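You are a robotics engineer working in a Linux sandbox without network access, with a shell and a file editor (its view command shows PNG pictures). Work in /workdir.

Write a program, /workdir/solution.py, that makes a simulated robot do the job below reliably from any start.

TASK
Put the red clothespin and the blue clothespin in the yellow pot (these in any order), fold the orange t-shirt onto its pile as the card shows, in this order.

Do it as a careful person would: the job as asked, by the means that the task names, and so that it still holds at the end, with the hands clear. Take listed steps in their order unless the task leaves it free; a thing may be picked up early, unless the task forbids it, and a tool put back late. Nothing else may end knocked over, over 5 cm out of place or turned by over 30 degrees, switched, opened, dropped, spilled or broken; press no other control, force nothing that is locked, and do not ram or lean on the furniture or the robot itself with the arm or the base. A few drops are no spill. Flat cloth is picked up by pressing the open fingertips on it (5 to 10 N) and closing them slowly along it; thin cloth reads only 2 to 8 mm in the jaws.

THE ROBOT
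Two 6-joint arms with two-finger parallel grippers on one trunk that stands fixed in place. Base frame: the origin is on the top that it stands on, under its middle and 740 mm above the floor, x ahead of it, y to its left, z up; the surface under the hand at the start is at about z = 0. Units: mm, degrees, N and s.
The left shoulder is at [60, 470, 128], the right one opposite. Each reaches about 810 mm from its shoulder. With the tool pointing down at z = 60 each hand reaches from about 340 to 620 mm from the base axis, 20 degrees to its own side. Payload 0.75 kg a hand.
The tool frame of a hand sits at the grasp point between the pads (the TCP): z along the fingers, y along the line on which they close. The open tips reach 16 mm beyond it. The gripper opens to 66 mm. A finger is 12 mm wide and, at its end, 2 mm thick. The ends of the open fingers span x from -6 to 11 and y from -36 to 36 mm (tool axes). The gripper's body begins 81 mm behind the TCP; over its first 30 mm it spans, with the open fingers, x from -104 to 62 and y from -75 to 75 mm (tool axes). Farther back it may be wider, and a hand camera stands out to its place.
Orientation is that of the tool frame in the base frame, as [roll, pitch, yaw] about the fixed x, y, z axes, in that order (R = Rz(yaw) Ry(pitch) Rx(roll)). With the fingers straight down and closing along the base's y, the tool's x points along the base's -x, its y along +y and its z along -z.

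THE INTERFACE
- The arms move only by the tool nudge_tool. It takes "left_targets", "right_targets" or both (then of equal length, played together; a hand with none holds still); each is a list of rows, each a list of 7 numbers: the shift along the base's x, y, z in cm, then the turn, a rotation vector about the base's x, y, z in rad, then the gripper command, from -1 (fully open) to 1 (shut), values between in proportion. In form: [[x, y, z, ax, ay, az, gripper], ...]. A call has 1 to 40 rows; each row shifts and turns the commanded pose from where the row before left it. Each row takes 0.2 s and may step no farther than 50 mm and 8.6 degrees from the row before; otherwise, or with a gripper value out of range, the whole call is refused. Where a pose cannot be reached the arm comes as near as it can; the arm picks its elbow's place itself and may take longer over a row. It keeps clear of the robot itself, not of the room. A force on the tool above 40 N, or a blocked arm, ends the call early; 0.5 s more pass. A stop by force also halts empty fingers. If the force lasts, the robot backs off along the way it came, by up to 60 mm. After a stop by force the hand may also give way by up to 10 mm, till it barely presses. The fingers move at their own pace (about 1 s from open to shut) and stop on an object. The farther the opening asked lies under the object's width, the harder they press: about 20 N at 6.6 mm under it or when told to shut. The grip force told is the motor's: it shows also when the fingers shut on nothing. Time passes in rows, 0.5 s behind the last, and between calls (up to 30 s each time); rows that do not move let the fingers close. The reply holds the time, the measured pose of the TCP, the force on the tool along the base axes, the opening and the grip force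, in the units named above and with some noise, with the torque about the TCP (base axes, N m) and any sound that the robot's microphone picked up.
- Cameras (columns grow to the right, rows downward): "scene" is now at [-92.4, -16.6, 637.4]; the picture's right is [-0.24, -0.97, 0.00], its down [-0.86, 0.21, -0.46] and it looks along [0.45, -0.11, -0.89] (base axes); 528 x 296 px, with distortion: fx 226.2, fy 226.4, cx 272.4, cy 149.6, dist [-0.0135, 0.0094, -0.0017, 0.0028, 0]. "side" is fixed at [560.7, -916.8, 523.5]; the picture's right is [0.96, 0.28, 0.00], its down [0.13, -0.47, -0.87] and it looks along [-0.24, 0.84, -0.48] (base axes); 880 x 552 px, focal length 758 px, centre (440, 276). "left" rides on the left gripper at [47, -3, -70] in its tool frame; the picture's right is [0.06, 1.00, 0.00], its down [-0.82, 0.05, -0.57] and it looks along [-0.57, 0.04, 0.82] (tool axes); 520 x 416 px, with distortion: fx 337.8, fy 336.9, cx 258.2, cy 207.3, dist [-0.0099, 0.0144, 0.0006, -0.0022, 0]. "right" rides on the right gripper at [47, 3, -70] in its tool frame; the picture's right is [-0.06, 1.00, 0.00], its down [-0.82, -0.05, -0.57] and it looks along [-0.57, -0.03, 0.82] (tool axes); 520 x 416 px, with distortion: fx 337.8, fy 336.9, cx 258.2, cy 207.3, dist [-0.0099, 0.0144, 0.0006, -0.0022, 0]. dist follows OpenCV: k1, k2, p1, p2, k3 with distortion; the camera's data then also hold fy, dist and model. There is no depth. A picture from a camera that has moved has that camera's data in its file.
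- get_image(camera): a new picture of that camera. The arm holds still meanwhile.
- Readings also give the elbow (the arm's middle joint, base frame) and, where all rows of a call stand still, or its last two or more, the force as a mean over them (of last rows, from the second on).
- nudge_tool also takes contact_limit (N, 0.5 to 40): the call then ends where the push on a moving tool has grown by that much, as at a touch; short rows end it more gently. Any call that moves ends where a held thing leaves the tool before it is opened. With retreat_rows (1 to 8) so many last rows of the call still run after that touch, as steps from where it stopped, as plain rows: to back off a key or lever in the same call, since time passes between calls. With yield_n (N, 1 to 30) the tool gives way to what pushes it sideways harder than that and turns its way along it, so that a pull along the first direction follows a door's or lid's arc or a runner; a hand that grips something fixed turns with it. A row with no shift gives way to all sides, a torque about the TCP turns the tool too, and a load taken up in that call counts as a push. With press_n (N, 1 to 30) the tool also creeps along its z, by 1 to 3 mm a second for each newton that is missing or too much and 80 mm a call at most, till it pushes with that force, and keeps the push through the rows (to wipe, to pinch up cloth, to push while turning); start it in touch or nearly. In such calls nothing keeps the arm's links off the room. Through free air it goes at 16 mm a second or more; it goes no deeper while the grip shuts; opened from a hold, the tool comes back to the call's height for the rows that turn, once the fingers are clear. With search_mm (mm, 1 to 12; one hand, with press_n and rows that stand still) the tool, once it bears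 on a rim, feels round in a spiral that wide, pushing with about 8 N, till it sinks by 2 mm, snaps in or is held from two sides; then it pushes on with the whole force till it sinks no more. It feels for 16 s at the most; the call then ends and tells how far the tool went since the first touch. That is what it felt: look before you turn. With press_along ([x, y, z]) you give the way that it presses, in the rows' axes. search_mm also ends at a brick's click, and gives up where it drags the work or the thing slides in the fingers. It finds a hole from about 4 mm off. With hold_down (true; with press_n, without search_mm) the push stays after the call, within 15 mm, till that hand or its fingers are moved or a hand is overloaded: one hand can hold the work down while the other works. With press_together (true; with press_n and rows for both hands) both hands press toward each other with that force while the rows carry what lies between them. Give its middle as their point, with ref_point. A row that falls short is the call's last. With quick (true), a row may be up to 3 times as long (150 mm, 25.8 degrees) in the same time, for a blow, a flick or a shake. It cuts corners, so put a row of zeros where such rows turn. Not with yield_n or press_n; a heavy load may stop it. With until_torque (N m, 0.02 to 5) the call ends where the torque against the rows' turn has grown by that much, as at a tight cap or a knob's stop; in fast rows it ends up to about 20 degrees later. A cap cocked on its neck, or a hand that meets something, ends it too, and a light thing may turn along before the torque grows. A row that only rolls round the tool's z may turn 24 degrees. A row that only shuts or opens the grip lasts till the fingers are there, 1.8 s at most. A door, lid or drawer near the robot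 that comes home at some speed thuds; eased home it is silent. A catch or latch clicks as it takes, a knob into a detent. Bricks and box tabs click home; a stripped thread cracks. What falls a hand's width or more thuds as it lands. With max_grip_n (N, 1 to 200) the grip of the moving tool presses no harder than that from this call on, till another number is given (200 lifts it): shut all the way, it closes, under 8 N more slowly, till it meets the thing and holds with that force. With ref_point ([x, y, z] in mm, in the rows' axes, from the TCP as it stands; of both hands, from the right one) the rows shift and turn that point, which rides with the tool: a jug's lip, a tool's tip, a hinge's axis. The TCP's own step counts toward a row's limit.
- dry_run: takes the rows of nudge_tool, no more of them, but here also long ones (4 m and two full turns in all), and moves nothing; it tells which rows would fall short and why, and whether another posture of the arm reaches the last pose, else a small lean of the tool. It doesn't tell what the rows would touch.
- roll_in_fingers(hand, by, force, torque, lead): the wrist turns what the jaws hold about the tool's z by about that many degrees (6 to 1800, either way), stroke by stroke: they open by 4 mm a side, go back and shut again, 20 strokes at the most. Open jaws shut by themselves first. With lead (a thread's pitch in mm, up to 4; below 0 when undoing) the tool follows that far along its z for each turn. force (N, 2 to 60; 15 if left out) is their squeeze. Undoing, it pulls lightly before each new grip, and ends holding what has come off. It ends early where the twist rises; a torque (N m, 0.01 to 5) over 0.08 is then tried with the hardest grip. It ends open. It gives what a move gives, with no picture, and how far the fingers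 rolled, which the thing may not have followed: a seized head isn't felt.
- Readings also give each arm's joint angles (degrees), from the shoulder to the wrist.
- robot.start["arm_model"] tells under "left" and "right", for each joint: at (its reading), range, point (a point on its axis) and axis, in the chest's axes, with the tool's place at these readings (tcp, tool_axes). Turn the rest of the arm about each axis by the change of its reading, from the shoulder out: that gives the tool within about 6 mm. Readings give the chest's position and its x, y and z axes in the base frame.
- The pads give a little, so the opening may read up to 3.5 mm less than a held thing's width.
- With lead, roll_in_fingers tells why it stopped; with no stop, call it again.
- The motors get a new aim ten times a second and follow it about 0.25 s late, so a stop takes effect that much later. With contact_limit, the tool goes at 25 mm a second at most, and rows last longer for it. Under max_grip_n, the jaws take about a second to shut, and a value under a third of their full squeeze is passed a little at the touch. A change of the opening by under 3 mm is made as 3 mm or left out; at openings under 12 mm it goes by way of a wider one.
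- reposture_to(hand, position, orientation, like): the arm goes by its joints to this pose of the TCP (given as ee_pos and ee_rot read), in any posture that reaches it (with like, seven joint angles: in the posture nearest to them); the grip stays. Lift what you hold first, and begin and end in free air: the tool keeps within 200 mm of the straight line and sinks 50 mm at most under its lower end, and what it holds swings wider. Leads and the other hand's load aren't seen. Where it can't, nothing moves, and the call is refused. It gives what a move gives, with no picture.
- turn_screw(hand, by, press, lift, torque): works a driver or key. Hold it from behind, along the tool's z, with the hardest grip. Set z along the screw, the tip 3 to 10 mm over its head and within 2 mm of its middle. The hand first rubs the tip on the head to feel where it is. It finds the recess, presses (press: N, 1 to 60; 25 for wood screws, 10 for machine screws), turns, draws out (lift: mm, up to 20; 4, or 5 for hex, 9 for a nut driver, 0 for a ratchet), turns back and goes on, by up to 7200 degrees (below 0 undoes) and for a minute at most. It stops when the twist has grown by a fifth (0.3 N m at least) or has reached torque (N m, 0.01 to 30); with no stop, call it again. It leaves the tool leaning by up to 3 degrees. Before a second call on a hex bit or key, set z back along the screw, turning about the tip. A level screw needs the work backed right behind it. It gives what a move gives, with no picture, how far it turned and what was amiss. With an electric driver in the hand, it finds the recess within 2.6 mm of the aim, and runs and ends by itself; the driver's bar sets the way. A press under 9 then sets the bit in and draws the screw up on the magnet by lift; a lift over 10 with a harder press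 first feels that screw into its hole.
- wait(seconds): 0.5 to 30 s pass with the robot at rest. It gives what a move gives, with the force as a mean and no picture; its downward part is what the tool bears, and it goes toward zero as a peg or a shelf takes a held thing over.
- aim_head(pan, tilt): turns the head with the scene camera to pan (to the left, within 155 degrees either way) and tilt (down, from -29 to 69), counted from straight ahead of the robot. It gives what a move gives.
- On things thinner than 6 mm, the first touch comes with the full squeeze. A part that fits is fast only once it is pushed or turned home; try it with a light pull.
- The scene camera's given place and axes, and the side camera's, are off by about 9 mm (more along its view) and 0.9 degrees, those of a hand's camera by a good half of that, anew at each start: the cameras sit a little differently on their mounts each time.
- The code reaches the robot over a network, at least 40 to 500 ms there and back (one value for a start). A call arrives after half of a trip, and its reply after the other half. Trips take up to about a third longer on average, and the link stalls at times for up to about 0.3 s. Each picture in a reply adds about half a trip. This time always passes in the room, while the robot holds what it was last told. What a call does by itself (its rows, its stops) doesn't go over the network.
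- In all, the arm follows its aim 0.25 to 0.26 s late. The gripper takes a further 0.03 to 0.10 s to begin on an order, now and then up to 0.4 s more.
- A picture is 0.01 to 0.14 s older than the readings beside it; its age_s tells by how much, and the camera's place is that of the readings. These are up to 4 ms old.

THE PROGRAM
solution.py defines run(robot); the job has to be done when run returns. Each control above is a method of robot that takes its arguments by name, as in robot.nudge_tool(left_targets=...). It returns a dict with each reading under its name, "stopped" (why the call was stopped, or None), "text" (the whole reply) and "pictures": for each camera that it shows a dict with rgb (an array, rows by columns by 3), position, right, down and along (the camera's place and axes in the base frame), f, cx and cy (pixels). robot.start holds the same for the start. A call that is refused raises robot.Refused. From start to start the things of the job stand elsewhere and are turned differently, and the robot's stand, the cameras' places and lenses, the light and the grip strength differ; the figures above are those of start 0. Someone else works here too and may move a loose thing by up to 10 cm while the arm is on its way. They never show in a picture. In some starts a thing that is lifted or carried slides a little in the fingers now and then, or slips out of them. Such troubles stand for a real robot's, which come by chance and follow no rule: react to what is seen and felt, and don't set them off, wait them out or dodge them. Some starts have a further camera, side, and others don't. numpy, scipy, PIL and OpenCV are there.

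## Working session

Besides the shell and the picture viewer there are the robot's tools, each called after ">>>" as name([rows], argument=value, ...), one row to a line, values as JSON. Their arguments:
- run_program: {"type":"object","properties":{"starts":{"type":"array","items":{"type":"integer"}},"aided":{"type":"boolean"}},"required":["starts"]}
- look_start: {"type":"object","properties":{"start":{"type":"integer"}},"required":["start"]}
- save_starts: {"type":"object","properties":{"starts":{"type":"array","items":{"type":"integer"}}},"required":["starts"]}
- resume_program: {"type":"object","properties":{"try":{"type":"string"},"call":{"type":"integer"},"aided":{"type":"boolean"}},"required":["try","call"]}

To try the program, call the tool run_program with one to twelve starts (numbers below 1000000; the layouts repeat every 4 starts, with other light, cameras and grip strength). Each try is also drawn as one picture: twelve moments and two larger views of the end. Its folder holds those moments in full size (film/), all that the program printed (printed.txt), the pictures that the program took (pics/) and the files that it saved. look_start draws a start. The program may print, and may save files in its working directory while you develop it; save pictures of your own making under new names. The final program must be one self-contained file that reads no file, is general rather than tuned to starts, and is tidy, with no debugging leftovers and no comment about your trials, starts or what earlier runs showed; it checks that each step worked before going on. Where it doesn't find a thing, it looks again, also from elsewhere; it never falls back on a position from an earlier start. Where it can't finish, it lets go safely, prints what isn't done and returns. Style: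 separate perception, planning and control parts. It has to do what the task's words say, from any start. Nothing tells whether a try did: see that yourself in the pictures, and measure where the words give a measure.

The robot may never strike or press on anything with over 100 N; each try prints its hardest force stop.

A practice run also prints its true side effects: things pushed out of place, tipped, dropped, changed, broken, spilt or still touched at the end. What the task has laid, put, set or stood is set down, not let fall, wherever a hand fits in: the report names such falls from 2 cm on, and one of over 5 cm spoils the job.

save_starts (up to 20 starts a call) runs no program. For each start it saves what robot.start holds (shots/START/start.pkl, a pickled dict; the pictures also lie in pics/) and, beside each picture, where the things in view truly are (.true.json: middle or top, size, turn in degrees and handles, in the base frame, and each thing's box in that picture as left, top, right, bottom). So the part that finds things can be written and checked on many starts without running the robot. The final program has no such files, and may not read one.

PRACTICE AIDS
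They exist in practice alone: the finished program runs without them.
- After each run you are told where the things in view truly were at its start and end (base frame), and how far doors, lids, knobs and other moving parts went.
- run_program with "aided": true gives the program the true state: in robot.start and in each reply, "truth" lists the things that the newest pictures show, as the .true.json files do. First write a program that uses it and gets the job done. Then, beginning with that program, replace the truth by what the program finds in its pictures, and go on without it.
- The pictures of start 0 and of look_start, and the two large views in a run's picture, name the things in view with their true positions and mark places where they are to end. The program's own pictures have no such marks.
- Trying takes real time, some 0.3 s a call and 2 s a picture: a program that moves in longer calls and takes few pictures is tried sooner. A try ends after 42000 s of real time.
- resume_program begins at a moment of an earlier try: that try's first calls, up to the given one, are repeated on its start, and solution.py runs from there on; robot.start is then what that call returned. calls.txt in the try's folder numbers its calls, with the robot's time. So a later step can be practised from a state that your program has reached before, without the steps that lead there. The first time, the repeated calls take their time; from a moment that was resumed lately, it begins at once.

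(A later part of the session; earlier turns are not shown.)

```bash
cd /workdir && for f in exp/h9.py exp/e8.py exp/e9.py exp/e12.py exp/e4.py; do echo "#### $f"; cat $f; done
```

```text
#### exp/h9.py

def look(a,*cams):
    p=[a.picture(c) for c in cams]
    t=TRUTH['orange t-shirt']; log('   truth',np.array(t['own_corners']+[t['neck']]).astype(int).tolist(),'box',np.array(t['corners'])[:,:2].astype(int).tolist(),t['lies_open'],t['top_z'],{k:v for k,v in t.items() if k not in('name','centre','corners','top_z','own_corners','lies_open','neck')}); return p
def park(h): return (np.array([200,400*SIDE[h],300]),orient(-40*SIDE[h]),66)
def run(robot):
    try: go(robot)
    except TimeoutError: log('timeout')
    except robot.Refused as e: log('refused',e)
O=np.array([242.,-187]); VV=unit([-.155,.988]); UU=-turned(VV)
def P(u,v): return O+UU*u+VV*v
def leaned(yaw,lean):
    return orient(yaw,np.linalg.norm(lean),heading(lean))
def tool(h,p,close,lean=(0,0),yaw=None):
    b=bearing(h,p); yaw=b+wrap(heading(close)+90-b,180) if yaw is None else yaw
    f=compass(yaw); way=f*np.sign(f@compass(b)) if abs(f@compass(b))>.64 else compass(b)
    Ts=[leaned(yaw,np.asarray(lean)+way*t) for t in np.arange(0,80,2.)]
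    return next((T for T in Ts if slack(h,p,T)>5),max(Ts,key=lambda T:slack(h,p,T)))
def pinch(a,spots,f=7,z0=34,yaw={}):
    a.move({h:[(point(p,z),tool(h,point(p,max(z,20)),c,l,yaw.get(h)),g) for z in (130,z0+30,z0)] for h,(p,c,g,l) in spots.items()},spin=60)
    a.settle({h:point(s[0],z0) for h,s in spots.items()},3,1); show(a,'over')
    a.move({h:[(None,None,s[2])]*5 for h,s in spots.items()},press_n=f,press_along=[0,0,-1]); show(a,'pressed')
    for h in spots: a.picture(h)
    a.move({h:[(None,None,0)] for h,s in spots.items()},press_n=f,press_along=[0,0,-1]); show(a,'pinched')
    for h in spots: a.picture(h)
def arc(a,ends,closes,lean,top=.8,z1=32,own={},yaw={},brush=18):
    ways={}
    for h,e in ends.items():
        p=a.at(h)[:2]; d=e-p; r=np.linalg.norm(d)/2; ways[h]=[]
        for t in np.radians(np.arange(30,181,30)):
            q=point(p+d*(1-math.cos(t))/2,26+(z1-26)*t/math.pi+r*top*math.sin(t)); ways[h].append((q,tool(h,q,closes[h],-unit(d)*lean*t/math.pi+own.get(h,0),yaw.get(h)),None))
    a.move({h:w[:3] for h,w in ways.items()},speed=140); look(a,'side')
    a.move({h:w[3:] for h,w in ways.items()},speed=140); show(a,'folded'); look(a,'side',*ends)
    n=point(unit(d),0)
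    a.move({h:[(None,None,16),(a.aim[h].at+[0,0,14]+n*brush,None,None),(a.aim[h].at+[0,0,30]+n*brush-a.aim[h].turn[:,2]*90,None,None),park(h)] for h in ends},spin=60)
    return look(a,'scene','side')[0]
def outline(pic,z=8):
    m=patches(grown(grown(Plan(View(pic),z).mask('orange')&(GRID[...,0]>20),4),-4))[0]
    Q=GRID[m]; b=box_round(Q); log('   box',b.middle.round(),round(heading(b.axis)),round(b.length),round(b.width))
    U,V=(Q-O)@UU,(Q-O)@VV; log('   rows',[(v,round(U[abs(V-v)<3].min()),round(U[abs(V-v)<3].max())) for v in range(20,440,45) if (abs(V-v)<3).any()], 'v',V.min().round(),V.max().round())
    return U,V

PILE=np.array([318.,414]); AX=compass(-17)
def transfer(a,edge,inward,yaw,face,travel,hang,bite=38,gap=56,lean1=0,scoop=8,half=114):
    h='left'; p=edge+inward*(bite-gap/2)
    pinch(a,{h:(p,inward,gap,inward*scoop)},z0=48,yaw={h:yaw})
    def pose(q,z,y,l=(0,0)): return (point(q,z),tool(h,point(q,z),None,l,y),None)
    p=a.at(h)[:2]; top=hang+16+42+35
    a.move({h:[pose(p+inward*hang*(1-math.cos(t))*.8,26+(top-26)*math.sin(t),yaw) for t in np.radians([25,55,90])]},speed=170); show(a,'up'); look(a,'side','scene')
    turn=wrap(heading(-travel)-heading(face)); y1=yaw+turn; log('turn',turn)
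    e=PILE-travel*half; s0=e-travel*35; q=a.aim[h].at[:2]; zt=hang+16+42-6
    a.move({h:[pose((q+s0)/2+[40,0],top,yaw+turn/2),pose(s0,top,y1),pose(s0,zt,y1)]},speed=200,spin=60); show(a,'there'); look(a,'side','scene')
    L=2*half-22
    way=[pose(e+travel*L*math.sin(t),78+(zt-78)*math.cos(t),y1,-travel*lean1*math.sin(t)**2) for t in np.radians([0,15,30,45,60,75,90])]
    a.move({h:way[:4]},speed=130); look(a,'side')
    a.move({h:way[4:]},speed=130); show(a,'laid'); look(a,'side',h)
    n=point(travel,0); at=a.aim[h].at
    a.move({h:[(None,None,30),(at+[0,0,10]+n*25,None,None),pose(at[:2]+travel*25,200,y1),(np.array([150,120,320.]),orient(-70),66)]},spin=60)
    look(a,'scene','side')
    a.move({h:[(point(PILE+[60,0],300),orient(0),66)]},speed=300,spin=60); look(a,h)
#### exp/e8.py
def go(robot):
    a=Arms(robot); no=(0,0)
    pinch(a,{'left':(P(-108,335),UU,36,no),'right':(P(-142,18),UU,44,no)})
    arc(a,{'left':P(7,335),'right':P(-19,18)},{h:UU for h in HANDS},30)
    pinch(a,{'left':(P(200,325),VV,36,no),'right':(P(143,28),VV,40,no)})
    arc(a,{'left':P(-11,325),'right':P(46,28)},{h:VV for h in HANDS},30); survey(a)
    own={'left':(8,heading(-UU)),'right':(8,heading(UU))}
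    pinch(a,{'left':(P(82,20),UU,50,own['left']),'right':(P(-82,20),UU,50,own['right'])},z0=38)
    arc(a,{'left':P(80,372),'right':P(-80,372)},{h:UU for h in HANDS},0,.6,42,own); survey(a)
    a.move({'left':[(None,)*3]})
#### exp/e9.py
def go(robot):
    a=Arms(robot); no=np.zeros(2)
    a.aim={h:Pose(*park(h)) for h in HANDS}; 
    pinch(a,{'left':(P(226,304),UU,44,no),'right':(P(142,18),UU,44,no)})
    U,V=outline(arc(a,{'left':P(-5,304),'right':P(38,18)},{h:UU for h in HANDS},30,top=.7))
    e=abs(V-22)<8; lo,hi=U[e].min(),U[e].max(); v0=np.percentile(V,1)
    own={'left':-UU*8,'right':UU*8}
    pinch(a,{'left':(P(hi-12,v0+16),UU,50,own['left']),'right':(P(lo+12,v0+16),UU,50,own['right'])},z0=38)
    U,V=outline(arc(a,{'left':P(hi-14,385),'right':P(lo+14,385)},{h:UU for h in HANDS},0,.65,42,own),15)
    a.move({'left':[(None,)*3]})
#### exp/e12.py
def go(robot):
    a=Arms(robot); no=np.zeros(2)
    a.aim={h:Pose(*park(h)) for h in HANDS}
    lo,hi=-82,84
    own={'left':-UU*8,'right':UU*8}
    pinch(a,{'left':(P(hi-12,0),UU,50,own['left']),'right':(P(lo+12,12),UU,50,own['right'])},z0=38)
    U,V=outline(arc(a,{'left':P(hi-6,292),'right':P(lo+8,292)},{h:UU for h in HANDS},0,.75,50,own),15)
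    a.move({'left':[(None,)*3]})
    e=abs(V-V.min()-25)<8; u=(U[e].min()+U[e].max())/2; v0=V[abs(U-u)<20].min()+6
    transfer(a,P(u,v0),VV,9,-VV,AX,413-v0-5,lean1=30)
    a.move({'left':[(None,)*3]})
#### exp/e4.py

SH=np.array([(140,0),(-140,0),(229,343),(-229,343),(0,446)],float)
def look(a,*cams):
    for c in cams: a.picture(c)
    t=TRUTH['orange t-shirt']; K=np.array(t['own_corners']+[t['neck']],float); log('   truth',K.astype(int).tolist(),t['lies_open'],t['top_z']); return K
def level(h,lean=85):
    t=-90*SIDE[h]; return orient(t,lean,t)
def park(h): return (np.array([200,400*SIDE[h],300]),orient(-40*SIDE[h]),66)
def up(h,p,g=None,yaw=None,lean=0,toward=None): return (np.array(p,float),upright(h,np.array(p,float),-90*SIDE[h] if yaw is None else yaw,lean,toward),g)
def air(a,h,idx,rise):
    P=look(a,'scene')[idx]; R=level(h); s=SIDE[h]
    a.move({h:[((P[0],s*max(s*P[1]+130,170),P[2]+rise),R,66)]},spin=60); show(a,'pre')
    K=look(a,h,'scene'); P=K[idx]; e=a.at(h)-a.aim[h].at; c=np.array(TRUTH['orange t-shirt']['centre'],float)
    a.move({h:[(P+unit(c-P)*rise+R[:,2]*12-e*[1,0,1],R,66),(None,None,0)]}); show(a,'air')
    return a.gap(h)>.5
def hang(a,h):
    o=OTHER[h]; s=SIDE[o]
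    a.move({o:[(None,None,66),(a.aim[o].at+[0,s*150,0],None,None),((280,s*200,330),level(o,70),None)],h:[(None,)*3,(None,)*3,((300,s*-60,590),level(h,90),None),(None,)*3,(None,)*3]}); show(a,'hang')
def lay(a,y,x0,x1,L):
    a.move({h:[up(h,(330,y[h],L+10)),up(h,(x0,y[h],L))] for h in HANDS},speed=200,spin=60); show(a,'spread')
    a.face(0,42); look(a,'scene','side')
    a.move({h:[up(h,(x0+(x1-x0)*s,y[h],34+(L-34)*(1-s)**1.4)) for s in np.arange(1,7)/6] for h in HANDS},speed=200); show(a,'laid')
    a.face(0,58)
def free(a,hands=HANDS):
    a.move({h:[(None,None,30),(a.aim[h].at-a.aim[h].turn[:,2]*70,None,None),park(h)] for h in hands},spin=60); show(a,'free')
    return look(a,'scene','side')
def survey(a):
    for h in HANDS:
        a.move({h:[up(h,(230,SIDE[h]*190,330),66)]},speed=400); a.picture(h)
        a.move({h:[park(h)]},speed=400)
STYLES=((26,36,0),(10,50,0),(13,40,90))     # inset, opening, closing axis from the edge's normal
def pinch(a,spots,k,f=7):
    for attempt in range(3):
        inset,g0,ang=STYLES[(k+attempt)%3]; ways={}
        for h,(p,n) in spots.items():
            q=np.asarray(p)[:2]+unit(n[:2])*inset; b=bearing(h,q); yaw=b+wrap(heading(n)+90+ang-b,180)
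            ways[h]=[up(h,point(q,z),g0,yaw) for z in (130,80,34)]
        a.move(ways,spin=60); show(a,'over %s'%((inset,g0,ang),))
        a.move({h:[(None,None,g0)]*5 for h in spots},press_n=f); show(a,'pressed')
        for h in spots: a.picture(h)
        a.move({h:[(None,None,g0*(1-j/4)) for j in range(1,5)] for h in spots},press_n=f); show(a,'pinched')
        for h in spots: a.picture(h)
        spots={h:s for h,s in spots.items() if a.gap(h)<.5}
        if not spots: return True
    return False
def pose(K):
    best=None
    for m in (1,-1):
        A=SH*[m,1]; A0=A-A.mean(0); B=K[:,:2]-K[:,:2].mean(0); t=math.atan2((A0[:,0]*B[:,1]-A0[:,1]*B[:,0]).sum(),(A0*B).sum())
        R=about(UP,math.degrees(t))[:2,:2]@np.diag([m,1]); o=K[:,:2].mean(0)-R@SH.mean(0); e=np.linalg.norm(SH@R.T+o-K[:,:2],axis=1)
        if best is None or e.sum()<best[2].sum(): best=R,o,e
    log('   fit',best[2].round(),np.linalg.det(best[0]).round(),round(heading(best[0][:,1]))); return best
def side_spots(K,R,o,s,upper):
    j=0 if s>0 else 1; n=-R[:,0]*s; hem=K[j,:2]+R[:,1]*22
    top=(K[j+2,:2]+R@[(upper[0]-229)*s,upper[1]-343],unit(R@[-s,-.6]))
    return dict(zip(HANDS,sorted([(hem,n),top],key=lambda v:-v[0][1])))
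def arc(a,hands,origin,out,lean,top=.8,z1=30):
    ways={}; axis=np.cross(point(out,0),UP)
    for h in hands:
        p=a.at(h); r=(p[:2]-origin)@out+6; ways[h]=[]
        for t in np.radians(np.arange(30,181,30)):
            q=point(p[:2]+out*r*(math.cos(t)-1),z1+r*top*math.sin(t)); T=about(axis,lean*t/math.pi)@a.aim[h].turn
            if slack(h,q,T)<3: T=upright(h,q,heading(a.aim[h].turn[:,1])-90)
            ways[h].append((q,T,None))
    a.move(ways,speed=160); show(a,'folded'); look(a,'scene','side',*hands)
    a.move({h:[(None,None,16),(a.aim[h].at-a.aim[h].turn[:,2]*25-point(out,0)*15,None,None),(a.aim[h].at+[0,0,110]-point(out,0)*25,None,None),park(h)] for h in hands},spin=60)
    return look(a,'scene','side')
def run(robot):
    try: go(robot)
    except TimeoutError: log('timeout')
    except robot.Refused as e: log('refused',e)
def go(robot):
    a=Arms(robot); k=int(abs(robot.start['left_ee_pos'][0])*10+abs(robot.start['right_ee_pos'][2])*10); log('variant',k%3,k//3%2)
    a.face(0,38); look(a,'scene'); t=TRUTH['orange t-shirt']
    c=np.array(t['centre'][:2])+[0,10]
    a.move({'left':[up('left',point(c,170),66,-70),up('left',point(c,max(t['top_z']-60,26)),66,-70),(None,None,0)],'right':[((260,-300,330),level('right',50),66)]}); show(a,'grip')
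    a.move({'left':[((300,60,330),level('left',60),0),((310,20,560),level('left'),0)]}); show(a,'lift')
    h='left'; miss=0
    for it in range(7):
        K=look(a,'scene')[:4]; d=np.linalg.norm(K-a.at(h),axis=1); o=OTHER[h]; held=int(d.argmin())
        j=3-held if d[held]<60 else int(np.argmin(K[:,2]))
        if K[j,2]<125:
            a.move({h:[(a.aim[h].at+[0,0,min(125-K[j,2],620-a.aim[h].at[2])],None,None),(None,)*3]})
        if air(a,o,j,(18,32,8)[miss%3]):
            if d[held]<60: break
            hang(a,o); h=o; miss=0
        else:
            miss+=1; a.move({o:[(a.aim[o].at+[0,SIDE[o]*130,0],None,66)]})
    else: return
    W=float(np.clip(np.linalg.norm(a.at('left')-a.at('right')),440,490)); hh=h if held<2 else o; hem=min(held,j); sh=OTHER[hh]
    log('W',W,'hem hand',hh,hem)
    lay(a,{h:SIDE[h]*W/2 for h in HANDS},440,100,340)
    K=free(a,[sh]); tip=K[hem+2]; n=unit((np.array(TRUTH['orange t-shirt']['centre'])-tip)[:2])
    if not pinch(a,{sh:(tip[:2],n)},k): return
    a.move({sh:[up(sh,a.at(sh)+[0,SIDE[sh]*20,50]),up(sh,(350,SIDE[sh]*40,200))],hh:[(None,)*3,up(hh,(230,SIDE[hh]*245,200))]}); show(a,'raised')
    lay(a,{hh:SIDE[hh]*215,sh:SIDE[sh]*125},470,75,400); K=free(a); survey(a)
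    for again in range(1):
        R,o,e=pose(K)
        if e.max()<45: break
        s=1 if R[0,0]>0 else -1
        if abs(R[0,0])<.6 or e.max()>130: return
        if max(K[[0,2] if s>0 else [1,3],2])>40 or min(K[[0,2] if s>0 else [1,3],2])<-5: s=-s
        if not pinch(a,side_spots(K,R,o,s,(180,389)),k+1+again): return
        d=np.linalg.norm(a.at('left')-a.at('right'))+8; mid=-20*np.sign(R[1,1])
        a.move({h:[up(h,(330 if s*R[0,0]>0 else 150,a.at(h)[1],200))] for h in HANDS}); show(a,'up')
        lay(a,{h:mid+SIDE[h]*d/2 for h in HANDS},470,85,400); K=free(a); survey(a)
    R,o,e=pose(K)
    if e.max()>70 or abs(R[0,0])<.8: return
    for s in (1,-1):
        if not pinch(a,side_spots(K,R,o,s,(200,370)),k+(s>0)): return
        arc(a,HANDS,o+R[:,0]*s*90,R[:,0]*s,(45,15)[k//3%2])
    survey(a)
    h='left' if o[1]>0 else 'right'
    if not pinch(a,{h:(o,R[:,1])},k): return
    K=arc(a,[h],o+R[:,1]*228,-R[:,1],0,.6,38); survey(a)
    h=OTHER[h]; n=-R[:,1]; edge=o+R[:,1]*448; b=bearing(h,edge); yaw=b+wrap(heading(n)+90-b,180)
    if k%2:
        T=orient(yaw,12,heading(n)); q=edge+n*14
        a.move({h:[(point(q,z),T,56) for z in (130,40)]}); a.move({h:[(None,None,56)]*5},press_n=7); show(a,'pressed'); look(a,h,'side')
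        a.move({h:[(None,None,g) for g in (42,28,14,0)]},press_n=7)
    else:
        T=orient(yaw,40,heading(n)); q=edge-n*12
        a.move({h:[(point(q,z),T,44) for z in (130,42)]}); a.move({h:[(None,None,44)]*5},press_n=4,press_along=[0,0,-1]); show(a,'pressed'); look(a,h,'side')
        a.move({h:[(a.aim[h].at+point(n*48,0),None,44)]},speed=50,press_n=4,press_along=[0,0,-1]); show(a,'slid'); look(a,h,'side')
        a.move({h:[(None,None,0)]})
    show(a,'packet'); look(a,h,'side'); p=a.at(h); T=orient(yaw)
    a.move({h:[(p+point(n*70,130),T,None),(p+point(n*120,250),T,None)]},speed=160); show(a,'packet up'); look(a,'scene','side',h)
    a.move({h:[(p+point(n*x,z),T,None) for x,z in ((60,225),(50,195),(110,140),(190,80),(270,22))]},speed=130); show(a,'packet down'); look(a,'scene','side')
    free(a,[h]); survey(a)
```

```bash
cd /workdir && cat loc.py sim/robot.py; wc -l sim/*.py; cat tmp/l1.py
```

```text
import sys,os,time,importlib.util
os.environ['OMP_NUM_THREADS']=os.environ['OPENBLAS_NUM_THREADS']='1'
sys.path.insert(0,'/workdir/sim')
import robot as RB, cloth as C, numpy as np, cv2
def load(path='/workdir/solution.py'):
    sp=importlib.util.spec_from_file_location('sol',path); m=importlib.util.module_from_spec(sp); sp.loader.exec_module(m); return m
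def play(seed,path='/workdir/solution.py',fn='run',**kw):
    out=f'/workdir/loc/{seed}'; r=RB.Robot(seed,out=out,**kw); os.chdir(out); t=time.time(); m=load(path)
    try: getattr(m,fn)(r)
    finally: os.chdir('/workdir')
    print(seed,'sim %.0f real %.0f'%(r.t,time.time()-t),r.warn[:8]); return r
if __name__=='__main__':
    for s in sys.argv[1:]: play(int(s),aided=True).movie(f'/workdir/tmp/m{s}.png')
"""Stand-in for the robot with my own cloth model."""
import sys,os,math,pickle,time
sys.path[:0]=[os.path.dirname(__file__),'/workdir/src']
import numpy as np, cv2
from scipy.spatial.transform import Rotation as Rot
import cloth as C, render as RD
from control_old import joints,SHOULDER,orient,about,UP,HANDS,compass,point
FZ=np.array([15,10,5,0,-6,-12,-19,-26,-34,-42,-50,-60.]); FP=np.array([(x,s,z) for s in(-1,1) for x in(-4.5,4.5) for z in FZ]+[(0,s*2,z) for s in (-1,1) for z in FZ[3:]])
LAY=[(520,(298,400,88),(259,-334,101)),(520,(318,414,73),(251,-377,71)),(520,(369,414,82),(251,-357,81)),(470,(334,453,93),(180,-294,83))]
class Hand: pass
class Robot:
    class Refused(Exception): pass
    def __init__(s,seed=0,state='heap',aided=False,out=None,cloth=None,noise=1.):
        s.rng=r=np.random.default_rng(seed); s.t=0; s.out=out; s.n=0; s.aided=aided; s.warn=[]; s.lat=r.uniform(.05,.5); s.film=[]; s.nextf=0; s.noise=noise
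        if out: os.makedirs(out,exist_ok=True); os.system(f'rm -f {out}/*')
        s.edge,s.pile,s.pot=LAY[seed%4]; C.PAR[5]=s.edge; C.params(**(cloth or {})); C.KON[:]=0; C.NP[0]=0; C.ACC[:]=0
        s.pan,s.tilt=r.uniform(-30,5),r.uniform(50,65); s.f=r.uniform(190,255); s.light=(r.uniform(-.5,.5),r.uniform(-.5,.5),1)
        s.err={c:(r.normal(0,4*noise if c=='scene' else 2*noise,3),Rot.from_rotvec(r.normal(0,np.radians(.55 if c=='scene' else .3)*noise,3)).as_matrix()) for c in ('scene',)+HANDS}
        s.h={}
        for k,n in enumerate(HANDS):
            h=s.h[n]=Hand(); h.cp=np.array([300.,430*(1-2*k),300]); h.cR=orient(); h.cg=66.; h.p=h.cp.copy(); h.R=h.cR.copy(); h.g=66.; h.pins=[]; h.tips=[]; h.k=k*128; h.floor=0
            h.dp=r.normal(0,2.5*noise,3); h.dR=Rot.from_rotvec(r.normal(0,np.radians(1.8)*noise,3)).as_matrix(); h.layers=0; h.touch=False; h.stop=0
        C.NBOX[0]=0
        if isinstance(state,str) and state=='heap': s.heap()
        elif isinstance(state,tuple): C.flat(*state)
        else: C.X[:C.N,:3]=state; C.V[:]=0; C.NPREV[:]=0
        C.NBOX[0]=4
        s.setbox(0,(*s.pile[:2],21),about(UP,s.pile[2]),(94,114,21),.7); s.setbox(1,(*s.pot[:2],20),about(UP,s.pot[2]),(55,55,20),.4)
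        s.push(); C.X[C.N:]=C.KT; s.still=0; s.advance(.2)
        s.start=s.reply(); s.start['pictures']={c:s.image(c,False) for c in ('scene',)}
    def heap(s):
        r=s.rng; C.PAR[5]=2000; C.flat(600,0,r.uniform(0,360),r.random()<.5); k=r.integers(C.N); C.PI[0]=k; C.PB[0]=(1,0,0,1); C.NP[0]=1; C.P1[0]=C.X[k]
        for i in range(220):
            C.P0[0]=C.P1[0]
            if i<70: C.P1[0,2]+=8
            elif i>100: C.P1[0,2]-=4; C.P1[0,:2]+=1.5*compass(i*9)
            C.J.run(4)
        C.NP[0]=0; C.J.run(150); C.X[:C.N,:2]+=np.array([s.edge-200,r.uniform(-20,60)])-C.X[:C.N,:2].mean(0); C.PAR[5]=s.edge
    def setbox(s,k,c,R,half,mu):
        C.BOX[k,0]=(*c,mu); C.BOX[k,1:4,:3]=R.T; C.BOX[k,4]=(*half,(np.linalg.norm(half)+3)**2)
    def true(s,h): return h.p+h.dp,h.dR@h.R
    def surface(s,xy):
        q=about(UP,-s.pile[2])[:2,:2]@(xy-np.array(s.pile[:2]))
        return 42. if abs(q[0])<94 and abs(q[1])<114 else (0. if xy[0]<s.edge else -700)
    def tipsw(s,h):
        p,R=s.true(h); return [p+R@[0,k*(h.g/2+1),16] for k in(-1,1)]
    def clearance(s,h):
        out=[]
        for q in s.tipsw(h):
            z=s.surface(q[:2]); t,b=C.hits((q[0],q[1],z+40),(0,0,-1),41); out.append(q[2]-z-(len(t)*C.PAR[0] if not h.pins else 0))
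        return out
    def push(s):
        n=0
        for j,h in enumerate(s.h.values()):
            p,R=s.true(h); L=FP.copy(); L[:,1]=np.sign(FP[:,1])*(h.g/2+1+(abs(FP[:,1])>1)*(16-FP[:,2])*.18)
            C.KT[h.k:h.k+len(L),:3]=p+L@R.T; on=np.ones(len(L),bool)
            if h.tips or h.pins: on=FP[:,2]<(-15 if h.pins else 8)
            for k in(-1,1):
                a=p+R@[0,k*(h.g/2+1+76*.18),-60]; b=p+R@[0,k*(h.g/2+1),15]; t,bb=C.hits(a,(b-a)/np.linalg.norm(b-a),np.linalg.norm(b-a))
                if len(t): on&=~((np.sign(FP[:,1])==k)&(FP[:,2]>bb[:,3].min()-60-12))
            C.KON[h.k:h.k+len(L)]=on; s.setbox(2+j,p+R@[-10,0,-121],R,(45,75,40),.3)
            for pins,slide in((h.pins,0),(h.tips,1)):
                for t,b,l,k,z in pins:
                    if n>=C.MAXP: break
                    q=p+R@(l+[0,k*(h.g/2),0])
                    if slide: q[2]=z
                    C.PI[n]=C.T[t]; C.PB[n]=(*b,.8); C.P0[n,:3]=C.X[C.T[t],:3].T@b if not hasattr(h,'prev') else h.prev.get((t,b[0]),C.X[C.T[t],:3].T@b); C.P1[n,:3]=q; n+=1
                    h.__dict__.setdefault('prev',{})[(t,b[0])]=q
        C.NP[0]=n
    def rays(s,h,zs=(14,9,4,-2,-8,-14)):
        p,R=s.true(h); out=[]; most=0
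        for x in(-5,0,5):
            for z in zs:
                t,b=C.hits(p+R@[x,-h.g/2-1.5,z],R[:,1],h.g+3); most=max(most,len(t))
                out+=[(tt,bb[:3].astype(float),np.array([x,bb[3]-h.g/2-1.5,z]),0,0) for tt,bb in zip(t,b)]
        return out,most
    def fingers(s,h,dt):
        if h.cg<h.g-.05 and not h.pins:
            cl=s.clearance(h)
            for k,q,c in zip((-1,1),s.tipsw(h),cl):
                if c<2.5 and h.touch and not any(t[3]==k for t in h.tips):
                    p,R=s.true(h)
                    for x in(-4,4):
                        o=q+R[:,0]*x; z=s.surface(q[:2]); t,b=C.hits((o[0],o[1],z+30),(0,0,-1),31)
                        for tt,bb in zip(t,b):
                            w=C.X[C.T[tt],:3].T@bb[:3]; h.tips.append((tt,bb[:3].astype(float),R.T@(w-p)-[0,k*h.g/2,0],k,w[2]))
            if h.tips:
                p,R=s.true(h); l=(C.X[:C.N,:3]-p)@R; C.ACC[:,2]=np.where((abs(l[:,1])<h.g/2-4)&(abs(l[:,0])<25)&(l[:,2]>0)&(h.g>15),40000,C.ACC[:,2])
            h.g=max(h.cg,h.g-70*dt)
            if h.g<30:
                pins,n=s.rays(h)
                if (n or h.tips) and h.g<=max(n,2)*C.PAR[0]*1.05+2:
                    p,R=s.true(h); h.pins=pins[::max(1,len(pins)//50)]+[(t,b,R.T@(C.X[C.T[t],:3].T@b-p),0,0) for t,b,*_ in h.tips]; h.tips=[]; h.layers=max(n,2); h.prev={}
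        elif h.cg>h.g+.05:
            h.g=min(h.cg,h.g+70*dt); h.pins=[]; h.tips=[]; h.prev={}
    def advance(s,T,press=()):
        dt=.02
        for _ in range(int(round(T/dt))):
            C.ACC[:]=0; busy=False
            for n,h in s.h.items():
                a=1-math.exp(-dt/.15); old=h.p.copy(); g=h.g
                if n in press:
                    c=min(s.clearance(h))
                    if c>0 and h.cg>=h.g-.05: h.cp=h.cp+h.cR[:,2]*16*dt
                h.p=h.p+(h.cp-h.p)*a; h.R=Rot.from_rotvec(Rot.from_matrix(h.cR@h.R.T).as_rotvec()*a).as_matrix()@h.R
                if h.p[2]<110:
                    c=min(s.clearance(h)) if not h.tips else min(q[2]-s.surface(q[:2]) for q in s.tipsw(h))-2*C.PAR[0]
                    h.touch=c<.8 or bool(h.tips)
                    if c<0: h.p[2]-=c
                    if h.p[2]-h.cp[2]>25: s.warning(n+' presses hard')
                else: h.touch=False
                s.fingers(h,dt); busy|=np.linalg.norm(C.X[:C.N,:3]-h.p,axis=1).min()<130
            s.push(); s.t+=dt
            s.still=0 if busy or np.abs(C.V[:C.N]).max()>15 else s.still+1
            if s.still<15: C.J.run(4)
            else: C.X[C.N:]=C.KT
            if s.out and s.t>=s.nextf and s.film is not None: s.film.append((s.t,C.X[:C.N,:3].copy(),s.things())); s.nextf=s.t+.49
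    def warning(s,w):
        if not s.warn or s.warn[-1][1]!=w: s.warn.append((round(s.t,1),w))
    def nudge_tool(s,left_targets=None,right_targets=None,quick=False,press_n=None,contact_limit=None,**kw):
        rows={n:r for n,r in zip(HANDS,(left_targets,right_targets)) if r is not None}; L={len(r) for r in rows.values()}; assert len(L)==1 and max(L)<=40
        s.advance(s.lat/2); pr=tuple(rows) if press_n else (); text=''; stopped=None
        for i in range(max(L)):
            for n,r in rows.items():
                q=np.array(r[i]); k=3 if quick else 1; h=s.h[n]
                if np.linalg.norm(q[:3])>5*k or np.linalg.norm(q[3:6])>.1501*k or abs(q[6])>1: raise s.Refused(str(q))
                j=joints(n,h.cp+q[:3]*10,Rot.from_rotvec(q[3:6]).as_matrix()@h.cR)
                if j is None or j[1]>70 or j[1]<-104 or j[2]>178 or j[4]>126 or j[4]<9 or abs(j[3])>175 or abs(j[5])>175: s.warning(f'{n} joint limit {None if j is None else j.round()} at {h.cp.round()}'[:16] if s.warn and s.t-s.warn[-1][0]<1 else f'{n} joint limit {None if j is None else j.round()} at {h.cp.round()}')
                h.cg=(1-q[6])*33
            for k in range(2):
                for n,r in rows.items(): h=s.h[n]; h.cp=h.cp+np.array(r[i][:3])*5; h.cR=Rot.from_rotvec(np.array(r[i][3:6])/2).as_matrix()@h.cR
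                s.advance(.1,pr)
            if all(not np.any(np.abs(r[i][:6])>1e-9) for r in rows.values()):
                for k in range(16):
                    if all(s.h[n].pins or abs(s.h[n].g-s.h[n].cg)<.1 for n in rows): break
                    s.advance(.1,pr)
            s.collide()
        s.advance(.5,pr); s.advance(s.lat/2); s.n+=1
        for n in pr: s.h[n].cp=s.h[n].p.copy()
        return s.reply()
    def collide(s):
        B=[]
        for n,h in s.h.items():
            pts=h.p+np.array([(x,y,z) for x in(-104,-20,62) for y in(-75,0,75) for z in(-81,-111)]+[(0,0,z) for z in(0,-40,-150,-200)])@h.R.T; B.append(pts)
            if any(q[2]<s.surface(q[:2]) for q in pts): s.warning(n+' body hits table')
            e=s.elbow(n); w=h.p-200*h.R[:,2]; q=np.vstack([pts,e+(w-e)*np.linspace(0,1,8)[:,None]])
            if (np.hypot(q[:,0]+q[:,2]*.2,q[:,1])<np.where(q[:,2]<90,50,30)).any(): s.warning(n+' hits post')
        if np.linalg.norm(B[0][:,None]-B[1],axis=2).min()<35: s.warning('hands collide')
    def elbow(s,n):
        h=s.h[n]; j=joints(n,h.p,h.R)
        if j is None: return (SHOULDER[n]+h.p-200*h.R[:,2])/2
        a=math.radians(j[1]+11.3); return SHOULDER[n]+306*point(compass(j[0])*math.sin(a),math.cos(a))
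    def wait(s,seconds): s.advance(seconds+s.lat); s.n+=1; return s.reply()
    def aim_head(s,pan,tilt): s.pan,s.tilt=pan,tilt; s.advance(1.2); s.n+=1; return s.reply()
    def truth(s):
        X=C.X[:C.N,:3]; return [dict(name='orange t-shirt',centre=X.mean(0).round().tolist(),own_corners=X[C.KEYS[:4]].round().tolist(),neck=X[C.KEYS[4]].round().tolist(),top_z=float(X[:,2].max().round()),lies_open=round(cover(X),2))]
    def reply(s):
        r={'time_s':round(s.t,1),'stopped':None,'text':'','head pan, tilt':[s.pan,s.tilt],'pictures':{}}
        for n,h in s.h.items():
            r[n+'_ee_pos']=h.p.round(1).tolist(); r[n+'_ee_rot']=Rot.from_matrix(h.R).as_euler('xyz',degrees=True).tolist(); r[n+'_finger_gap']=.9*h.layers if h.pins else round(h.g,1); r[n+'_ft_force']=[0,0,0]
        if s.aided: r['truth']=s.truth()
        return r
    def things(s):
        K=(.2,.2,.2); o=[RD.box((s.edge-400,0,-15),np.eye(3),(400,600,15),(.85,.86,.87)),RD.box((*s.pile[:2],31),about(UP,s.pile[2]),(94,114,10),(.6,.8,.62)),RD.box((s.pile[0]-10,s.pile[1],10),about(UP,s.pile[2]-3),(94,114,10),(.25,.42,.6)),
          RD.box((*s.pot[:2],20),about(UP,s.pot[2]),(55,55,20),(.95,.78,.15)),RD.beam((0,0,0),(-8,0,70),38,(.4,.4,.45)),RD.beam((0,0,0),(-110,0,520),16,(.3,.3,.4))]
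        for n,h in s.h.items():
            p,R=s.true(h); e=s.elbow(n); w=p-200*R[:,2]
            o+=[RD.beam(SHOULDER[n]*[1,1,0],SHOULDER[n],70,K),RD.beam(SHOULDER[n],e,22,K),RD.beam(e,w,22,K),RD.box(p+R@[-8,0,-96],R,(30,75,15),K),RD.box(p+R@[-8,0,-150],R,(30,30,50),K)]
            for k in(-1,1):
                v,f,c=RD.box((0,0,0),np.eye(3),(1,1,1),K); v=np.array([(a*(6 if z>0 else 14),k*(h.g/2+(b>0)*(2 if z>0 else 25)),16 if z>0 else -81) for a,b,z in v]); o.append((p+v@R.T,f,c))
        return o
    def camera(s,c):
        if c=='scene':
            R=Rot.from_euler('ZY',[s.pan,s.tilt],degrees=True).as_matrix(); p=np.array([-160,0,716.9])+R@[102.7,0,25]; A=np.c_[-R[:,1],-R[:,2],R[:,0]]; k=dict(f=s.f,cx=266.,cy=149.); size=(528,296); tp,tA=p,A
        else:
            h=s.h[c]; g=1 if c=='left' else -1; A0=np.array([[.06*g,1,0],[-.82,.05*g,-.57],[-.57,.035*g,.82]]).T; u,_,vt=np.linalg.svd(A0); A0=u@vt; o=np.array([47,-3*g,-70.])
            p=h.p+h.R@o; A=h.R@A0; tp,tR=s.true(h); tp=tp+tR@o; tA=tR@A0; k=dict(f=337.8,cx=258.2,cy=207.3); size=(520,416)
        mk=lambda p,A: dict(position=p,right=A[:,0],down=A[:,1],along=A[:,2],fy=k['f'],dist=np.zeros(5),age_s=.04,**k)
        return mk(p,A),mk(tp+s.err[c][0],s.err[c][1]@tA),size
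    def image(s,c,save=True):
        cam,true,size=s.camera(c); cam['rgb']=RD.render(true,s.things(),s.light,s.rng,*size,ss=2 if c=='scene' else 1)
        if s.out and save: cv2.imwrite(f'{s.out}/{s.n:03d}_{c}.png',cam['rgb'][...,::-1])
        return cam
    def get_image(s,camera):
        s.advance(s.lat*1.5); s.n+=1; r={'stopped':None,'text':'taken','pictures':{camera:s.image(camera)} if camera!='side' else {'side':None}}
        if s.aided: r['truth']=s.truth()
        return r
    def movie(s,path,t0=0,t1=1e9,n=24,cols=6,eye=(950,-520,620),at=(280,0,170),size=(320,280),f=400):
        fr=[x for x in s.film if t0<=x[0]<=t1]; fr=[fr[int(i)] for i in np.linspace(0,len(fr)-1,n)]
        z=np.array(at,float)-eye; z/=np.linalg.norm(z); x=np.cross(z,UP); x/=np.linalg.norm(x); cam=dict(position=np.array(eye,float),right=x,down=np.cross(z,x),along=z,f=f,cx=size[0]/2,cy=size[1]/2); ims=[]
        for t,X,th in fr:
            im=RD.render(cam,th,s.light,s.rng,*size,X=X)[...,::-1].copy(); cv2.putText(im,'%.1f'%t,(3,14),0,.5,(0,255,255),1); ims.append(im)
        cv2.imwrite(path,np.vstack([np.hstack(ims[i:i+cols]) for i in range(0,n,cols)]))
def cover(X):
    m=np.zeros((400,400),np.uint8); P=((X[:,:2]-X[:,:2].mean(0))/2+200).round().astype('i4')
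    for t in P[C.T]: cv2.fillConvexPoly(m,t,1)
    return float(m.sum()*4/(C.area[C.PANEL==0].sum()*1.014))
  208 sim/cloth.py
  183 sim/jit.py
   39 sim/mesh.py
   58 sim/render.py
  197 sim/robot.py
  685 total
import sys; sys.path.insert(0,'/workdir')
import loc
r=loc.play(1,aided=True,state=(209,22.5,98.9,False),cloth=dict(c=11),noise=0); r.movie('/workdir/tmp/a.png',at=(230,0,50),f=520)
```

```bash
cd /workdir && ls runs | tr '\n' ' '; ls runs/006_start7 runs/006_start7/pics | head -80; cat sheet.py rd.py mont.py; cat runs/006_start7/log.txt | cut -c1-220 | head -70
```

```text
002_start1 003_start0 004_start0 004_start1 004_start2 004_start3 005_start0 005_start1 005_start10 005_start11 005_start2 005_start3 005_start4 005_start5 005_start6 005_start7 005_start8 005_start9 006_start0 006_start1 006_start10 006_start11 006_start2 006_start3 006_start4 006_start5 006_start6 006_start7 006_start8 006_start9 007_start0 007_start1 007_start2 007_start3 007_start4 007_start5 007_start6 007_start7 008_start9 009_start9 010_start5 011_start9 012_start9 013_start9 014_start9 015_start9 016_start9 017_start0 017_start1 017_start2 017_start3 018_start9 019_start9 020_start9 runs/006_start7:
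calls.pkl
calls.txt
film
film.png
log.txt
pics
printed.txt
solution.py

runs/006_start7/pics:
000_left.json
000_left.png
000_right.json
000_right.png
000_scene.json
000_scene.png
000_side.json
000_side.png
002_scene.json
002_scene.png
006_scene.json
006_scene.png
007_scene.json
007_scene.png
009_right.json
009_right.png
010_scene.json
010_scene.png
014_scene.json
014_scene.png
015_scene.json
015_scene.png
017_left.json
017_left.png
018_scene.json
018_scene.png
023_scene.json
023_scene.png
024_side.json
024_side.png
029_scene.json
029_scene.png
030_side.json
030_side.png
033_left.json
033_left.png
037_left.json
037_left.png
042_scene.json
042_scene.png
043_side.json
043_side.png
048_scene.json
048_scene.png
049_side.json
049_side.png
051_left.json
051_left.png
055_right.json
055_right.png
# sheet.py run [first last]: side crops + rectified scene + hand pictures of a try
import sys; sys.path.insert(0,'.')
from rd import *
exec(open('src/control_old.py').read()+open('src/view.py').read())
d='runs/'+sys.argv[1]; kinds=sys.argv[2].split(','); lo,hi=(int(x) for x in sys.argv[3:5]) if len(sys.argv)>4 else (0,9999); cols=int(sys.argv[5]) if len(sys.argv)>5 else 4
G=np.insert(np.stack(np.mgrid[530:0:-1.6,540:-260:-1.7],-1).astype(float),2,8,-1); ims=[];lab=[]
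for f in sorted(glob.glob(d+'/pics/*.png')):
    n,k=os.path.basename(f)[:-4].split('_')
    if k not in kinds or not lo<=int(n)<=hi: continue
    v=View(pic(f))
    if k=='scene': im=v.sample(v.rgb,G)
    elif k=='side':
        c=v.pixels([250,110,60]); s=470/(760*v.lens[0,0]/np.linalg.norm(v.eye-[250,110,60])/1.25); im=cv2.warpAffine(v.rgb,np.array([[s,0,235-s*c[0]],[0,s,166-s*c[1]]]),(470,332),flags=cv2.INTER_CUBIC)
    else: im=v.rgb[:332,25:495]
    ims.append(im); lab.append(n+k[:2])
tile(ims,cols,'tmp/a.png',lab)
import pickle,json,glob,os,cv2,numpy as np
def calls(d):
    out=[]
    with open(d+'/calls.pkl','rb') as f:
        while True:
            try: out.append(pickle.load(f))
            except EOFError: return out
def pic(f):
    p=json.load(open(f[:-4]+'.json')); p={k:(np.array(v) if isinstance(v,list) else v) for k,v in p.items()}; p['rgb']=cv2.imread(f)[...,::-1].copy(); return p
def tile(ims,cols,out,labels=None):
    ims=[np.ascontiguousarray(np.clip(i,0,255).astype(np.uint8)) for i in ims]; H=max(i.shape[0] for i in ims); W=max(i.shape[1] for i in ims)
    big=np.zeros((H*-(-len(ims)//cols),W*cols,3),np.uint8)
    for k,i in enumerate(ims):
        if i.ndim==2: i=np.dstack([i]*3)
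        if labels: cv2.putText(i,str(labels[k]),(3,13),0,.45,(0,0,0),3); cv2.putText(i,str(labels[k]),(3,13),0,.45,(255,255,0),1)
        big[k//cols*H:k//cols*H+i.shape[0],k%cols*W:k%cols*W+i.shape[1]]=i
    cv2.imwrite(out,big[...,::-1])
import sys,glob,cv2,numpy as np,os
# mont.py out cols width files...
out,cols,w=sys.argv[1],int(sys.argv[2]),int(sys.argv[3])
ims=[]
for f in sys.argv[4:]:
    im=cv2.imread(f); h=int(im.shape[0]*w/im.shape[1]); im=cv2.resize(im,(w,h),interpolation=cv2.INTER_AREA if w<im.shape[1] else cv2.INTER_CUBIC)
    p=f.split('/'); lab=(p[1][:3]+p[1][9:]+' ' if p[0]=='runs' else '')+os.path.basename(f)[:-4]
    cv2.putText(im,lab,(3,13),0,0.45,(0,0,0),3);cv2.putText(im,lab,(3,13),0,0.45,(0,255,255),1); ims.append(im)
rows=[]
for i in range(0,len(ims),cols):
    r=ims[i:i+cols]; H=max(x.shape[0] for x in r)
    r=[np.vstack([x,np.zeros((H-x.shape[0],w,3),np.uint8)]) for x in r]+[np.zeros((H,w,3),np.uint8)]*(cols-len(r))
    rows.append(np.hstack(r))
cv2.imwrite(out,np.vstack(rows))
variant 2 0
   truth [[242, 103, 1], [262, 53, 2], [243, -53, 1], [177, 99, 1], [244, 26, 44]] 0.18 113.0
grip #3 t=7.8 real=122 | l [237  74  60] e[1 3 7] F[ 2 -3  2] g4.2 | r [ 261 -300  331] e[1 0 1] F[4 2 3] g65.9
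lift #4 t=11.2 real=252 | l [316  18 560] e[ 6 -2  0] F[ -7   7 -11] g4.2 | r [ 261 -300  331] e[1 0 1] F[4 1 4] g65.9
   truth [[279, 16, 219], [305, -14, 207], [306, -67, 383], [314, -43, 382], [307, -31, 575]] 0.11 603.0
   truth [[261, 5, 221], [291, -24, 209], [307, -70, 383], [314, -45, 382], [308, -31, 575]] 0.11 603.0
pre #7 t=13.6 real=341 | l [316  18 561] e[ 6 -2  1] F[-5  7 -8] g4.2 | r [ 291 -172  230] e[ 0 -2  4] F[2 0 4] g65.9
   truth [[271, 11, 220], [299, -19, 208], [308, -71, 384], [316, -45, 383], [308, -31, 576]] 0.11 603.0
air #10 t=17.4 real=467 | l [316  17 561] e[ 6 -3  1] F[-4  6 -8] g4.2 | r [301  -9 216] e[ 0 -3 -6] F[-5 -5  1] g1.9
hang #11 t=22.0 real=613 | l [280 199 337] e[ 0 -1  7] F[ 5 -2  2] g65.9 | r [302 -56 585] e[ 2  4 -5] F[ -8  -5 -11] g1.9
   truth [[300, -120, 342], [302, -68, 583], [345, -117, 280], [275, 63, 135], [270, -78, 176]] 0.16 608.0
   truth [[309, -118, 342], [302, -68, 583], [335, -111, 279], [267, 52, 133], [283, -79, 175]] 0.15 608.0
pre #14 t=24.1 real=667 | l [333 171 305] e[-2  1  8] F[ 0 -1  3] g65.9 | r [302 -56 585] e[ 2  4 -5] F[ -7  -4 -10] g1.9
   truth [[308, -118, 342], [302, -68, 583], [338, -113, 279], [270, 57, 134], [280, -78, 175]] 0.15 609.0
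air #17 t=28.9 real=817 | l [ 334 -111  278] e[-1  1 -2] F[-6  6  0] g3.5 | r [302 -56 586] e[ 2  4 -4] F[-5 -4 -8] g1.9
W 440.0 hem hand right 1
spread #18 t=32.4 real=946 | l [436 207 342] e[ -4 -13   2] F[  7 -10   6] g3.5 | r [ 434 -209  338] e[-6 11 -2] F[-12  -3 -10] g1.9
   truth [[440, 17, 153], [433, -213, 351], [456, 4, 105], [392, 249, 219], [427, 225, 202]] 0.17 358.0
laid #22 t=38.4 real=1148 | l [101 217  49] e[ 1 -3 15] F[ 1 -7  3] g3.5 | r [ 102 -216   42] e[2 4 8] F[1 6 3] g1.9
free #24 t=43.0 real=1286 | l [198 401 308] e[-2  1  8] F[-3  0 -6] g65.9 | r [ 101 -222   38] e[ 1 -2  4] F[0 0 2] g1.9
   truth [[241, -2, 2], [97, -222, 50], [324, -5, 2], [115, 241, 1], [182, 212, 3]] 0.52 58.0
over (13, 40, 90) #27 t=46.4 real=1398 | l [116 230  48] e[ 0  1 14] F[ 0 -1  2] g40.0 | r [ 100 -222   38] e[ 0 -2  4] F[1 0 2] g1.9
pressed #28 t=48.2 real=1467 | l [116 229  34] e[0 0 0] F[ 0 -1  5] g40.0 | r [ 100 -222   38] e[ 0 -2  4] F[1 0 1] g1.9
pinched #30 t=57.4 real=1898 | l [116 227  22] e[0 0 0] F[-2 -1  8] g9.0 | r [ 100 -223   37] e[ 0 -3  3] F[0 0 1] g1.9
  !! #32 stopped in row 4 (left hand): the held thing left the tool; the commanded pose is now the measured one []
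raised #32 t=59.9 real=1990 | l [142 227  83] e[0 0 0] F[ 2 -2  1] g0.0 | r [ 114 -229   52] e[0 0 0] F[0 4 0] g1.9
spread #33 t=63.6 real=2086 | l [470 122 393] e[ 0 -4 -7] F[-9  7 -8] g0.0 | r [ 471 -211  392] e[ 1  4 -8] F[-11  -6 -11] g1.9
   truth [[549, -137, 124], [466, -214, 406], [499, -203, 62], [339, -155, 7], [407, -122, 3]] 0.19 412.0
laid #37 t=70.4 real=2238 | l [ 77 124  36] e[ 2 -1  2] F[ 1 -1  3] g0.0 | r [  78 -213   37] e[3 2 3] F[1 1 4] g1.9
free #39 t=75.4 real=2327 | l [199 397 297] e[-1 -3 -3] F[-1  1 -4] g65.9 | r [ 199 -398  296] e[-1  2 -4] F[-3 -1 -5] g65.9
   truth [[323, -150, 42], [59, -221, 14], [375, -229, 11], [238, -147, 6], [306, -115, 2]] 0.27 45.0
   fit [300.  69. 140. 224. 146.] 1.0 54
```

View /workdir/start0/pics/000_side.png

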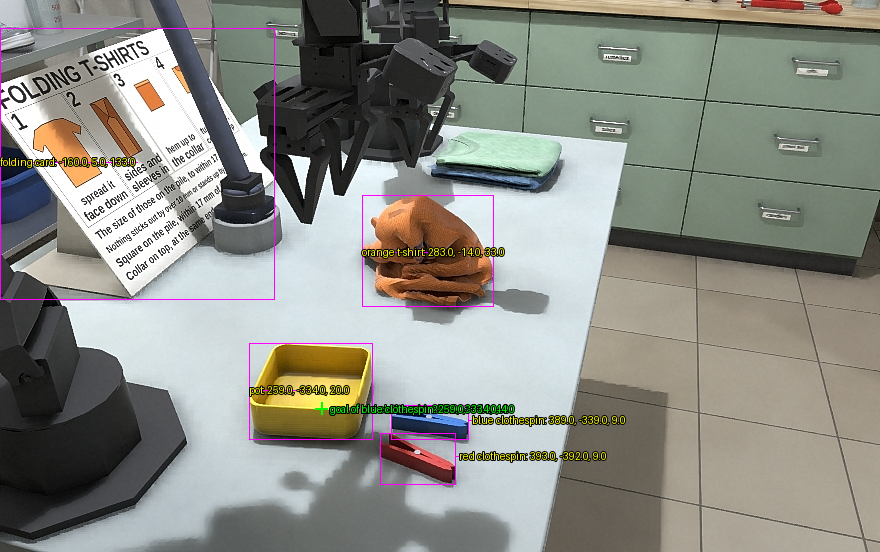

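```bash
cd /workdir && for i in 0 1 2 3 4 5 6 7 8 9 10 11; do echo "== $i"; grep -v truth runs/006_start$i/log.txt | cut -c1-20 | tr '\n' ';' | sed 's/ #[0-9]* t=[^;]*//g' | cut -c1-400; echo; done; ./py mont.py tmp/a.png 4 480 runs/006_start7/pics/*_side.png runs/006_start7/pics/0{06,14,23,29}_scene.png runs/006_start3/pics/*_side.png
```

```text
== 0
variant 1 1;grip;lift;pre;air;hang;pre;air;W 440.0 hem hand lef;spread;laid;  !! #24 None [('rig;free;over (10, 50, 0) #27;pressed;pinched;over (13, 40, 90) #3;pressed;pinched;over (26, 36, 0) #37;pressed;pinched;

== 1
variant 1 0;grip;lift;pre;air;hang;pre;air;pre;air;W 440.0 hem hand rig;spread;laid;free;over (10, 50, 0) #34;pressed;pinched;over (13, 40, 90) #3;pressed;pinched;over (26, 36, 0) #44;pressed;pinched;

== 2
variant 1 0;grip;lift;pre;air;pre;air;hang;pre;air;pre;air;W 440.0 hem hand lef;spread;laid;free;over (10, 50, 0) #41;pressed;pinched;raised;spread;laid;free;   fit [115. 193. 11;

== 3
variant 1 1;grip;lift;pre;air;hang;pre;air;W 440.0 hem hand rig;spread;laid;free;over (10, 50, 0) #27;pressed;pinched;raised;spread;laid;free;   fit [230.  61. 13;

== 4
variant 1 0;grip;lift;pre;air;hang;pre;air;pre;air;W 440.0 hem hand lef;spread;laid;free;over (10, 50, 0) #34;pressed;pinched;raised;spread;laid;free;   fit [195. 141.  5;

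== 5
variant 2 0;grip;lift;pre;air;hang;pre;air;pre;air;W 440.0 hem hand rig;spread;laid;free;over (13, 40, 90) #3;pressed;pinched;raised;spread;laid;free;   fit [ 69. 246.  1;

== 6
variant 2 0;grip;lift;pre;air;pre;air;hang;pre;air;W 440.0 hem hand lef;spread;laid;free;over (13, 40, 90) #3;pressed;pinched;over (26, 36, 0) #39;  !! #40 None [('rig;pressed;pinched;over (10, 50, 0) #44;pressed;pinched;

== 7
variant 2 0;grip;lift;pre;air;hang;pre;air;W 440.0 hem hand rig;spread;laid;free;over (13, 40, 90) #2;pressed;pinched;  !! #32 stopped in ;raised;spread;laid;free;   fit [300.  69. 14;

== 8
variant 0 1;grip;lift;pre;air;hang;pre;air;W 440.0 hem hand lef;spread;laid;free;over (26, 36, 0) #27;pressed;pinched;over (10, 50, 0) #32;pressed;pinched;raised;spread;laid;free;   fit [154.  90. 10;

== 9
variant 0 0;grip;lift;pre;air;hang;pre;air;W 440.0 hem hand rig;spread;laid;free;over (26, 36, 0) #27;pressed;pinched;raised;spread;laid;free;   fit [ 79. 259.  7;

== 10
variant 2 0;grip;lift;pre;air;hang;pre;air;pre;air;W 440.0 hem hand lef;spread;laid;free;over (13, 40, 90) #3;pressed;  !! #37 None [('rig;pinched;raised;spread;laid;free;   fit [238. 154. 16;

== 11
variant 1 1;grip;lift;pre;air;hang;pre;  !! #17 None [('lef;air;W 440.0 hem hand rig;spread;laid;free;over (10, 50, 0) #27;pressed;pinched;raised;spread;laid;free;   fit [154. 286. 15;
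```

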